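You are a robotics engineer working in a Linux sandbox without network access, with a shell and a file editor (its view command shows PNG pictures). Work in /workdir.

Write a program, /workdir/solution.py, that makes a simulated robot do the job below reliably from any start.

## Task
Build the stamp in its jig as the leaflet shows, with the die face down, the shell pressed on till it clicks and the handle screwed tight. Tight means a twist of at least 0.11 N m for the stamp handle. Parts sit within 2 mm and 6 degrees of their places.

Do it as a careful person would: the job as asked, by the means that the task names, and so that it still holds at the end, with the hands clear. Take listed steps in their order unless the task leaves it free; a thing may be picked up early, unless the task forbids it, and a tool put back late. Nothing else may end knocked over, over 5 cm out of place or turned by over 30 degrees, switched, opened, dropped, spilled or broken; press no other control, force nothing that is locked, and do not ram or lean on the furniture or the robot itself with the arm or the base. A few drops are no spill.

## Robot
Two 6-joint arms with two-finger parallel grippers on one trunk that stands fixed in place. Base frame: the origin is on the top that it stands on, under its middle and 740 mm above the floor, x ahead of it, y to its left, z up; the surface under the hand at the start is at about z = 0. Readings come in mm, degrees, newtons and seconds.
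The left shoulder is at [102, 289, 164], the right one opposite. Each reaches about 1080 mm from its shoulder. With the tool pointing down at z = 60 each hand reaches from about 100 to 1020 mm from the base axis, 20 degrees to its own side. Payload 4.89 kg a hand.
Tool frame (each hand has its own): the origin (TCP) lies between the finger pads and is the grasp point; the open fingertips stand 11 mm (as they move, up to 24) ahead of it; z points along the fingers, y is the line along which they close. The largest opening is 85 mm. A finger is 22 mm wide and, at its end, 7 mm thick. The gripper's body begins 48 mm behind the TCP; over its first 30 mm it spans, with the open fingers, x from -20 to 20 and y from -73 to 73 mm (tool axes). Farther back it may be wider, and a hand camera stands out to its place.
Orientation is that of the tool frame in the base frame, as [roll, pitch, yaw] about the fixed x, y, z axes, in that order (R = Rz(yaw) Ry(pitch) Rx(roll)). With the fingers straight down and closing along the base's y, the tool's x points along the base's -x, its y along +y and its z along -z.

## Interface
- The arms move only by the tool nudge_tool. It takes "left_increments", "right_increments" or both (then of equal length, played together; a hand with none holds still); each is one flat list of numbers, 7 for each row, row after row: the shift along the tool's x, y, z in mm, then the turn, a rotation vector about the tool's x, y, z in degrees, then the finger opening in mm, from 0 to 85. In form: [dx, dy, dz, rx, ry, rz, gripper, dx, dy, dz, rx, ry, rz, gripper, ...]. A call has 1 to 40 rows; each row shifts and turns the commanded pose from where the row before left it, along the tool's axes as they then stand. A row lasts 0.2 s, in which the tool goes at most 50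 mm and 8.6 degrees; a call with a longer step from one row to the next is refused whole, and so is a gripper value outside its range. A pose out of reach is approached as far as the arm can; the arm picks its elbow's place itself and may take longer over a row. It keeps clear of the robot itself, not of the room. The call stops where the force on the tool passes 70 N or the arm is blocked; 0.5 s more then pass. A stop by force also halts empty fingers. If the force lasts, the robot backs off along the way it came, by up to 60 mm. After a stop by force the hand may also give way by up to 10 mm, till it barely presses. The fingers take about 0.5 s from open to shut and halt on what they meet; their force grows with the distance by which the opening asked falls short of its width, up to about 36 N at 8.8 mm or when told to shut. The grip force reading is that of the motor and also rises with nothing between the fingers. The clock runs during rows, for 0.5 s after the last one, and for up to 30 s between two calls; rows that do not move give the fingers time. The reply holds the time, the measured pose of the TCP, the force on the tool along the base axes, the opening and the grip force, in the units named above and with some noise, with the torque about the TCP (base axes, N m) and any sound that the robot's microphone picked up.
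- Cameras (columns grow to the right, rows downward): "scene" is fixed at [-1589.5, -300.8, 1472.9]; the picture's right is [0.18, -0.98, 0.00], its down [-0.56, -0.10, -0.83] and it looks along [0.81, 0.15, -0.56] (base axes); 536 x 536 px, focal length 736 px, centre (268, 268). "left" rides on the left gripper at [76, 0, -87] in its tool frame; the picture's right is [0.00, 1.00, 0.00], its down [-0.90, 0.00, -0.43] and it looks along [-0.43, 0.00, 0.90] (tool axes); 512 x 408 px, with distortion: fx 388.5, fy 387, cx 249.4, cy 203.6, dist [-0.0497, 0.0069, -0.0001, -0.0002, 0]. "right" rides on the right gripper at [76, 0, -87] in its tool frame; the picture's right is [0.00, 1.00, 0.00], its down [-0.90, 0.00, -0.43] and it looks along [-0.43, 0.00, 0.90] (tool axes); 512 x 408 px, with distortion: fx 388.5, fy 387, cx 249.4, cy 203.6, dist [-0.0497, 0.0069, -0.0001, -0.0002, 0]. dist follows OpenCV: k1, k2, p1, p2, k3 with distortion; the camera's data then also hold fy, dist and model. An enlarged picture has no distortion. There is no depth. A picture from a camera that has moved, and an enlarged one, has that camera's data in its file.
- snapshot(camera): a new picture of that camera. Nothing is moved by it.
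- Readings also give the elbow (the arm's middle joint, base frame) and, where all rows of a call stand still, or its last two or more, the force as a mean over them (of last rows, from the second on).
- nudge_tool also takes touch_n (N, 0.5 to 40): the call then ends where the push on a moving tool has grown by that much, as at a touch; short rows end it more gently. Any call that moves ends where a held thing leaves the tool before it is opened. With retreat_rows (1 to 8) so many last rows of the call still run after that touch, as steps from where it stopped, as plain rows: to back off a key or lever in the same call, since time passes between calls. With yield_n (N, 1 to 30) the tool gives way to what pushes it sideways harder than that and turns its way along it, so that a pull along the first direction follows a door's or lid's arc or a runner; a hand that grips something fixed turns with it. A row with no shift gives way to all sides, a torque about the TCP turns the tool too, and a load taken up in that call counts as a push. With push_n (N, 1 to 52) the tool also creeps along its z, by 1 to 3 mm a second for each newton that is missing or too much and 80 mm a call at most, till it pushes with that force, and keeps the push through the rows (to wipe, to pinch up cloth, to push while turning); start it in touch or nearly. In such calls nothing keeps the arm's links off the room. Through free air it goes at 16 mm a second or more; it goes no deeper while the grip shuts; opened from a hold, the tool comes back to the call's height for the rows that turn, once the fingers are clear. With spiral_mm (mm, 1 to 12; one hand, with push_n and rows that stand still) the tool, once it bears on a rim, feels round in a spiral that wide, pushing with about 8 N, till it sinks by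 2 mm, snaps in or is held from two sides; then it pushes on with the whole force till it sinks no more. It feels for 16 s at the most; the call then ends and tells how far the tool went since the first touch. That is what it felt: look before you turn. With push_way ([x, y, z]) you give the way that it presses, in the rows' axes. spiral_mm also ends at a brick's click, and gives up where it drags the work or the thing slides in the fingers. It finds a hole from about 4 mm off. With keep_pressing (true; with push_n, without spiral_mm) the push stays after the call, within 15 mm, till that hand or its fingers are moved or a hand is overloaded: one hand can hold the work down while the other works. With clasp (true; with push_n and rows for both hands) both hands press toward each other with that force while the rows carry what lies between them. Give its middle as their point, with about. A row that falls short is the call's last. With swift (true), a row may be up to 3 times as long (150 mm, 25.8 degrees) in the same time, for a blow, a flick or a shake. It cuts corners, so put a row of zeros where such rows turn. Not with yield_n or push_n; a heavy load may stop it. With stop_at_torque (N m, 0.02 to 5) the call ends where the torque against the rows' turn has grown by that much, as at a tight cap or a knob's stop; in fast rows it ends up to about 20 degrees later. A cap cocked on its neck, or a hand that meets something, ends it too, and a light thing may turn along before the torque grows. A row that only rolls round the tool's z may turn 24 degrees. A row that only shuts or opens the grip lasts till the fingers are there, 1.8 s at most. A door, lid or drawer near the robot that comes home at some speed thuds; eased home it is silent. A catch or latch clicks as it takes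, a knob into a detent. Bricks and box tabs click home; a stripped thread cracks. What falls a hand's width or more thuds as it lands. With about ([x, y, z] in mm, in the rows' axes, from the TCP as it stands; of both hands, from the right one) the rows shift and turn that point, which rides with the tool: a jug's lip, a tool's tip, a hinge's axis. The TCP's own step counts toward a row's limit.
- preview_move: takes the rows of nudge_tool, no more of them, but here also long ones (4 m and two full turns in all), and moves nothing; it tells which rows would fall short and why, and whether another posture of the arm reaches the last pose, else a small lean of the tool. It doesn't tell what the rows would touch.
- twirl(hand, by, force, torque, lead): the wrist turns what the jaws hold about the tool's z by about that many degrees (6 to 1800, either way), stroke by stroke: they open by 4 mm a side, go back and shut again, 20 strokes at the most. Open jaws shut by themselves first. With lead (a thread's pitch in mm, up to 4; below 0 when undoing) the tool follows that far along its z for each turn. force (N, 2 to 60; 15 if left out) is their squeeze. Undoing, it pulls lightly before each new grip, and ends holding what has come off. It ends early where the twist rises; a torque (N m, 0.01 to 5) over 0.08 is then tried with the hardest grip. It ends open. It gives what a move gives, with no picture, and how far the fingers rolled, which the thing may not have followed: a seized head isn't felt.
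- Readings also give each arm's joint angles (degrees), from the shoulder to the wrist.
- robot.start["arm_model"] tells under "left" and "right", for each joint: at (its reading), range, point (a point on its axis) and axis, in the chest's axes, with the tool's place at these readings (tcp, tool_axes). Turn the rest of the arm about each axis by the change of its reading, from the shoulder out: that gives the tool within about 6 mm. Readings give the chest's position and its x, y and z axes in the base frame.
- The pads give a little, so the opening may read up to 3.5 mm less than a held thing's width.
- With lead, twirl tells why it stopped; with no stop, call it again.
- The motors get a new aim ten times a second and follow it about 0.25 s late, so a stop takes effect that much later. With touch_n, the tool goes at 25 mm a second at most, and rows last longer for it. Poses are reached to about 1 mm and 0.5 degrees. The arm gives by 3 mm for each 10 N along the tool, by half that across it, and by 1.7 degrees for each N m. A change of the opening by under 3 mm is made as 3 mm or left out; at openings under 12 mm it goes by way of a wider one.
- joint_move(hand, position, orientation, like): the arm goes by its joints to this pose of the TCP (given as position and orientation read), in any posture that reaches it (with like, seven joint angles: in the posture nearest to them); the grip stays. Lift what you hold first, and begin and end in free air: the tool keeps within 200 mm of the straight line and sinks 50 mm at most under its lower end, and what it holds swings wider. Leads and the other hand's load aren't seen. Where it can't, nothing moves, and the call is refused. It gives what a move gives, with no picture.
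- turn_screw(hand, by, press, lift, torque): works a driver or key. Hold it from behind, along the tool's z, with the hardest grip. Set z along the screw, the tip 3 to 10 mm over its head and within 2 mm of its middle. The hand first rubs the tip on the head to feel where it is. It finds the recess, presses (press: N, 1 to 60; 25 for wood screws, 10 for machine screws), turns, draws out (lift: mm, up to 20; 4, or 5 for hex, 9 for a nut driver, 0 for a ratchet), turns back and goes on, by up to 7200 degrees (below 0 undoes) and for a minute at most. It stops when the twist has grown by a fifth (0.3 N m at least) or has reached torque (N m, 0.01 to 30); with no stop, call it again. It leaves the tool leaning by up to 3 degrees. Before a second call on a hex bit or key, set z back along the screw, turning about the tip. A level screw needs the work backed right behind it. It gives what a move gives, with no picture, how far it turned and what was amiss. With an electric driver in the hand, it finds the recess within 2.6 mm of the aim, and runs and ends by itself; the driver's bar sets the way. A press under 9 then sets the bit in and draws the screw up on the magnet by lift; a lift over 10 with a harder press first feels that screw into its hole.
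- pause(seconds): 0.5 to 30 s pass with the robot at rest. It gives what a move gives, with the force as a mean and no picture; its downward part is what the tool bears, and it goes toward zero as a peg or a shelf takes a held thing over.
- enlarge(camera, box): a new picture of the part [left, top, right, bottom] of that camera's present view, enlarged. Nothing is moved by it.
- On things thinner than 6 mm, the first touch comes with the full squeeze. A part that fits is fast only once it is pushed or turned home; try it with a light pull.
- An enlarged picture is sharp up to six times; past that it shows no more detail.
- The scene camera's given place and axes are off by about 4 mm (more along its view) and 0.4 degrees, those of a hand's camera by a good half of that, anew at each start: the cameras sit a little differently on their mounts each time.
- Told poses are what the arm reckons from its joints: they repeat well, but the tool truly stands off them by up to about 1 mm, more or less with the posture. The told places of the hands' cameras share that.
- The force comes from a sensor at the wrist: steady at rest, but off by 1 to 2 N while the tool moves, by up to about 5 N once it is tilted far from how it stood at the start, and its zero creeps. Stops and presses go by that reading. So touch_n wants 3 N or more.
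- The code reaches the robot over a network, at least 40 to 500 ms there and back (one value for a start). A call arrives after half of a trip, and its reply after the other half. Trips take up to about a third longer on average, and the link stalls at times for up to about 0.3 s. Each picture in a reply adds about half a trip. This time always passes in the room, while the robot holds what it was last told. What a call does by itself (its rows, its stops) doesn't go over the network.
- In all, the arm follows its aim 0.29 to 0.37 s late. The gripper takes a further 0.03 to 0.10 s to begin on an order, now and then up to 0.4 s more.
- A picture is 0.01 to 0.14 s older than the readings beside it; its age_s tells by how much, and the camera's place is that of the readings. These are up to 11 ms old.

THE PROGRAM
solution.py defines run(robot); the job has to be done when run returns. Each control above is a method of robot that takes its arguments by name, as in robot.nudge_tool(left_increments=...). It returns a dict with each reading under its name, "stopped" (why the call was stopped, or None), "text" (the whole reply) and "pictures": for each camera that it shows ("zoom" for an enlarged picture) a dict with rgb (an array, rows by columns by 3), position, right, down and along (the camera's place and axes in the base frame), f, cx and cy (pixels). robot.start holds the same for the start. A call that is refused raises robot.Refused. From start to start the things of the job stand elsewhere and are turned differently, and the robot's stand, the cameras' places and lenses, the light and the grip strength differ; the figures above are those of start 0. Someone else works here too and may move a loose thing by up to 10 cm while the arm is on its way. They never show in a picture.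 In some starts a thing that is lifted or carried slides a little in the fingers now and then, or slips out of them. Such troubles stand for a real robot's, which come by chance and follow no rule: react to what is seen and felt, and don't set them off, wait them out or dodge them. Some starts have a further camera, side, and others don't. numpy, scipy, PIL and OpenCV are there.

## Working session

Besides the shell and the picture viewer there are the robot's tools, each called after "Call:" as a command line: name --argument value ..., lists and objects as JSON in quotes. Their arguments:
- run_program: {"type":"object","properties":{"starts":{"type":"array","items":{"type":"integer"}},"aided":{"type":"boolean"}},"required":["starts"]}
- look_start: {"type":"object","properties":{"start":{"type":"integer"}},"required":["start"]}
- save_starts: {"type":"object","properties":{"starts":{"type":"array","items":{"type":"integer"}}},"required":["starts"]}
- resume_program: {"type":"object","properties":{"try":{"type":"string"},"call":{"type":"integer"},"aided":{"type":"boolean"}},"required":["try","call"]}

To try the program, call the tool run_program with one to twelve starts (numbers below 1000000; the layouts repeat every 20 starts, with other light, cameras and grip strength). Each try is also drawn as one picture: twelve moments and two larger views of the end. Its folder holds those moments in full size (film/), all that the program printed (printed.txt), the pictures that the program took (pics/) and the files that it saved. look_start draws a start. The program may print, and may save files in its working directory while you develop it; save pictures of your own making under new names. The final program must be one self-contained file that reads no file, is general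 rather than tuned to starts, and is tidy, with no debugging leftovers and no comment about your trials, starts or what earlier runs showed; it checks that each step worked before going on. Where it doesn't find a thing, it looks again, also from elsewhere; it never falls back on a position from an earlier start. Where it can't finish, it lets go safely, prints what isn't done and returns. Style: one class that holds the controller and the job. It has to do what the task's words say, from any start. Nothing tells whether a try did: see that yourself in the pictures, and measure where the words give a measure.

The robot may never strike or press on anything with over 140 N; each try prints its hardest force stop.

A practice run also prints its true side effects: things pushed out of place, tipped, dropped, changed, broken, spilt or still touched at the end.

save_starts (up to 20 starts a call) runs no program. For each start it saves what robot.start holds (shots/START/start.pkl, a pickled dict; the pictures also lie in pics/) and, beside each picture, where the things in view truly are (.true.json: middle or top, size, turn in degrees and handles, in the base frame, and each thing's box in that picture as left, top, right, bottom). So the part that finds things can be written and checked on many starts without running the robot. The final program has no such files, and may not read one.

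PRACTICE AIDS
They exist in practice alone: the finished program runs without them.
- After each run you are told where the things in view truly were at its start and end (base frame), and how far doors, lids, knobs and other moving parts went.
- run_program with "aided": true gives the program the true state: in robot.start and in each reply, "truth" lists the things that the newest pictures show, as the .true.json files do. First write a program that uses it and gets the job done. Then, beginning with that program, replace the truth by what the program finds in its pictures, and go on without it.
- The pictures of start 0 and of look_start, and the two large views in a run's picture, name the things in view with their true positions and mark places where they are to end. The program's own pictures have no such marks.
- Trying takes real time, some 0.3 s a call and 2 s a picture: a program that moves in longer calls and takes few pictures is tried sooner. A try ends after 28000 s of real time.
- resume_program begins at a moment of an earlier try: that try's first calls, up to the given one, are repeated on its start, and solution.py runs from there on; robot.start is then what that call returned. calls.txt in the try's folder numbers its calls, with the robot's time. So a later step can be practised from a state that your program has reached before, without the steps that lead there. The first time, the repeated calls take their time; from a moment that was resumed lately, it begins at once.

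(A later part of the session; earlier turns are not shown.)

View /tmp/s063.png

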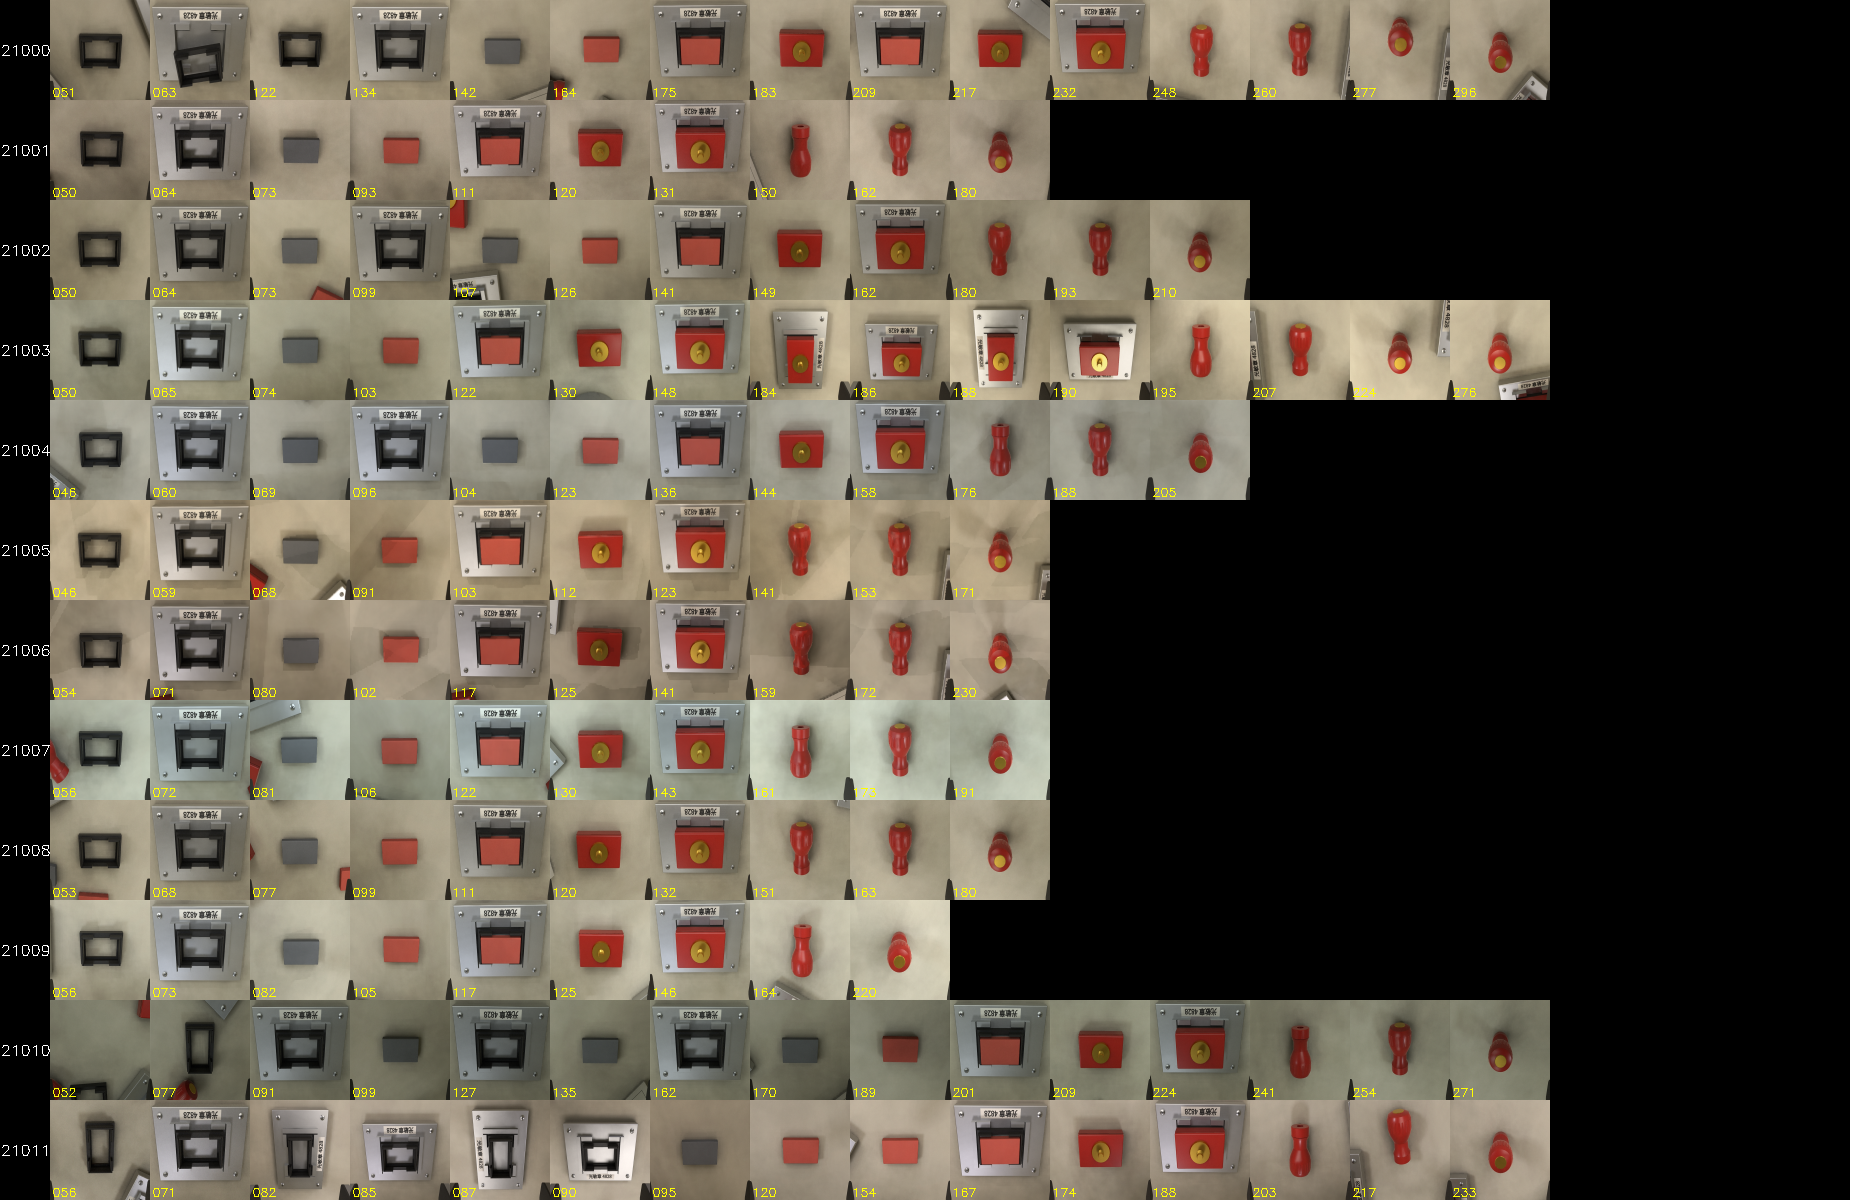

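View /tmp/s064.png

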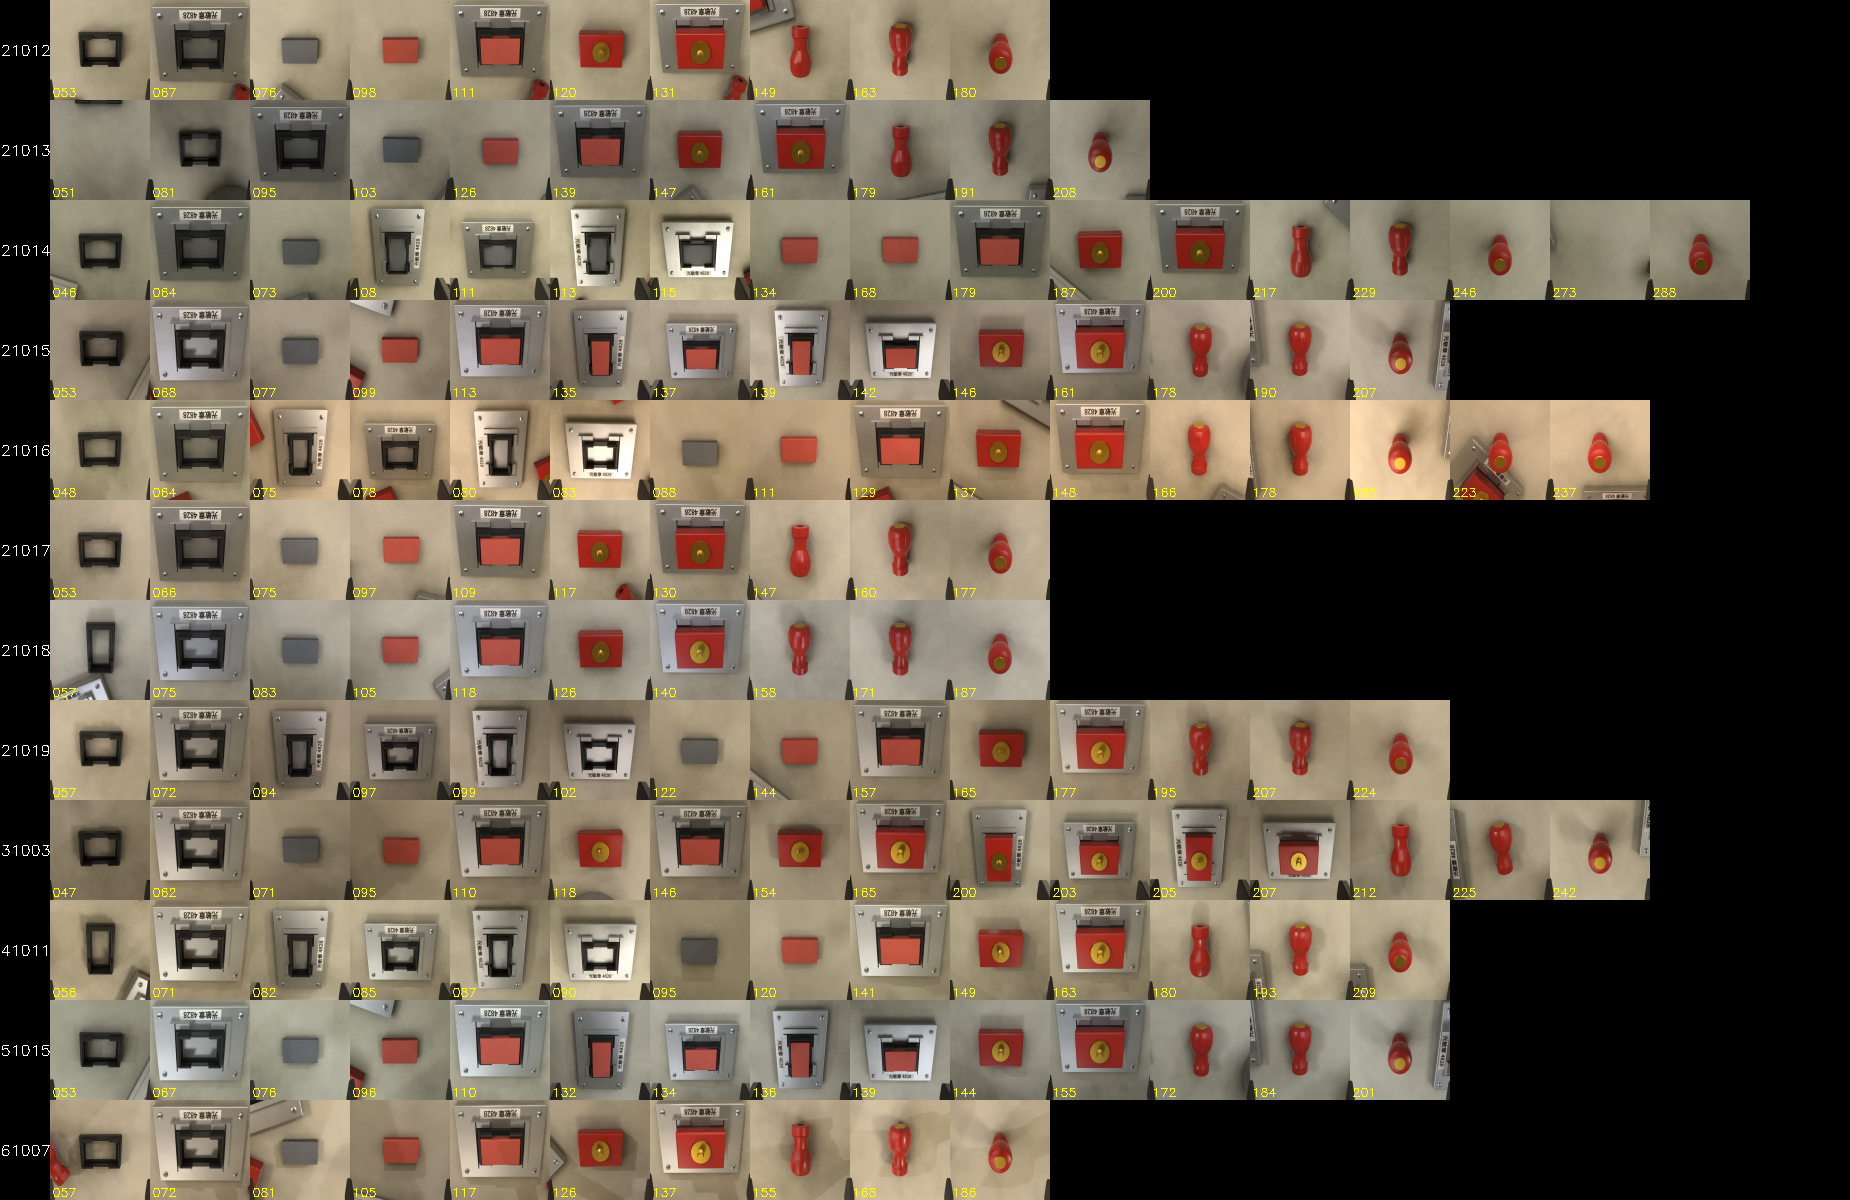

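View /workdir/runs/063_start21000/film.png

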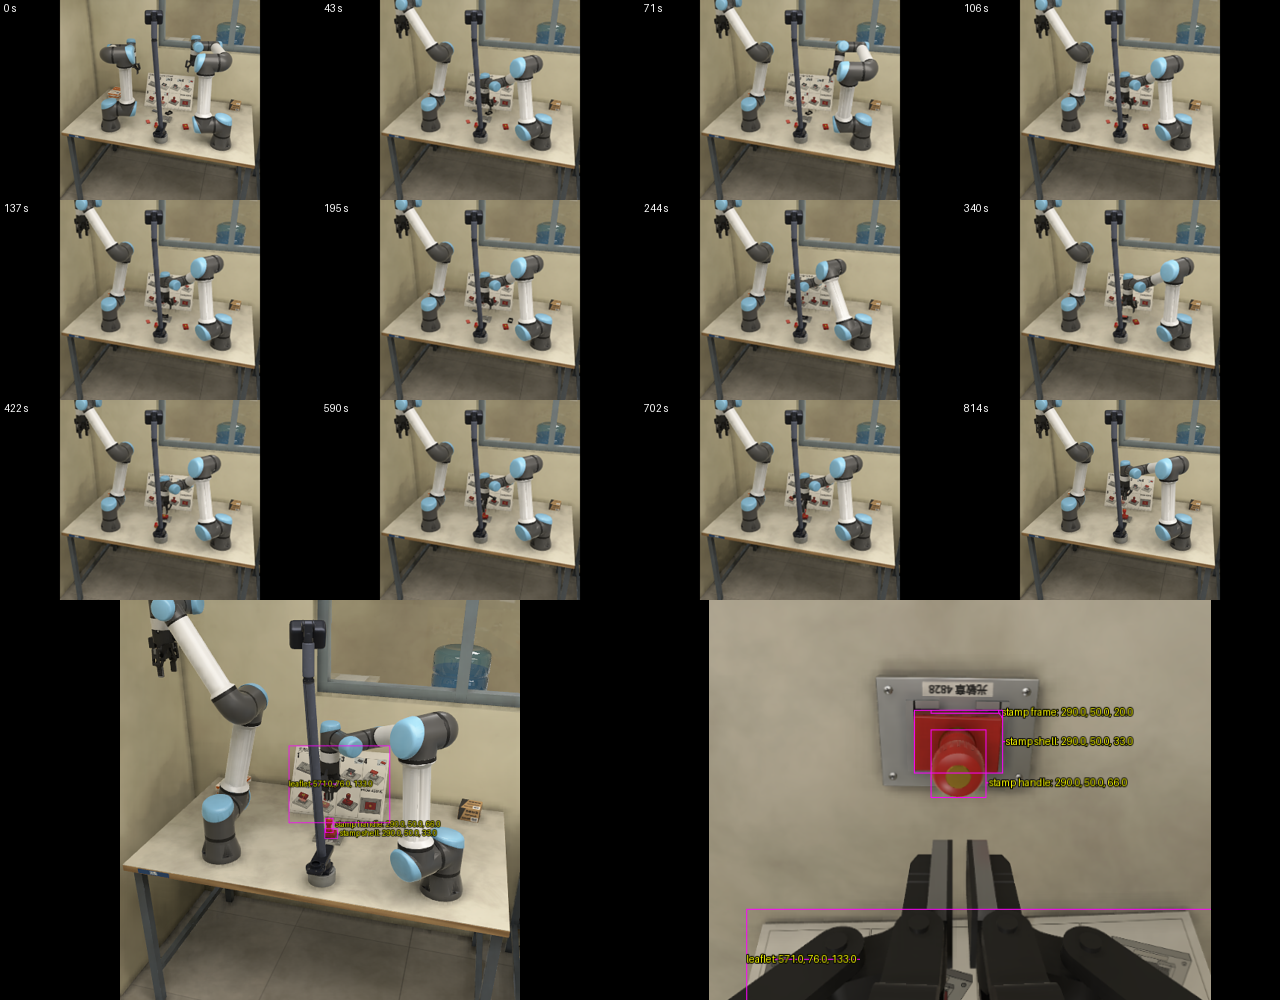

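```bash
cd /workdir && for d in runs/063_* runs/064_*; do cmp -s $d/solution.py solution.py && echo -n "same " || echo -n "DIFF:$d "; done; echo; grep -nE "open\(|truth|pickle|imread|np\.load" solution.py || echo "no file reads, no truth"
```

```text
same same same same same same same same same same same same same same same same same same same same same same same same 
no file reads, no truth
```

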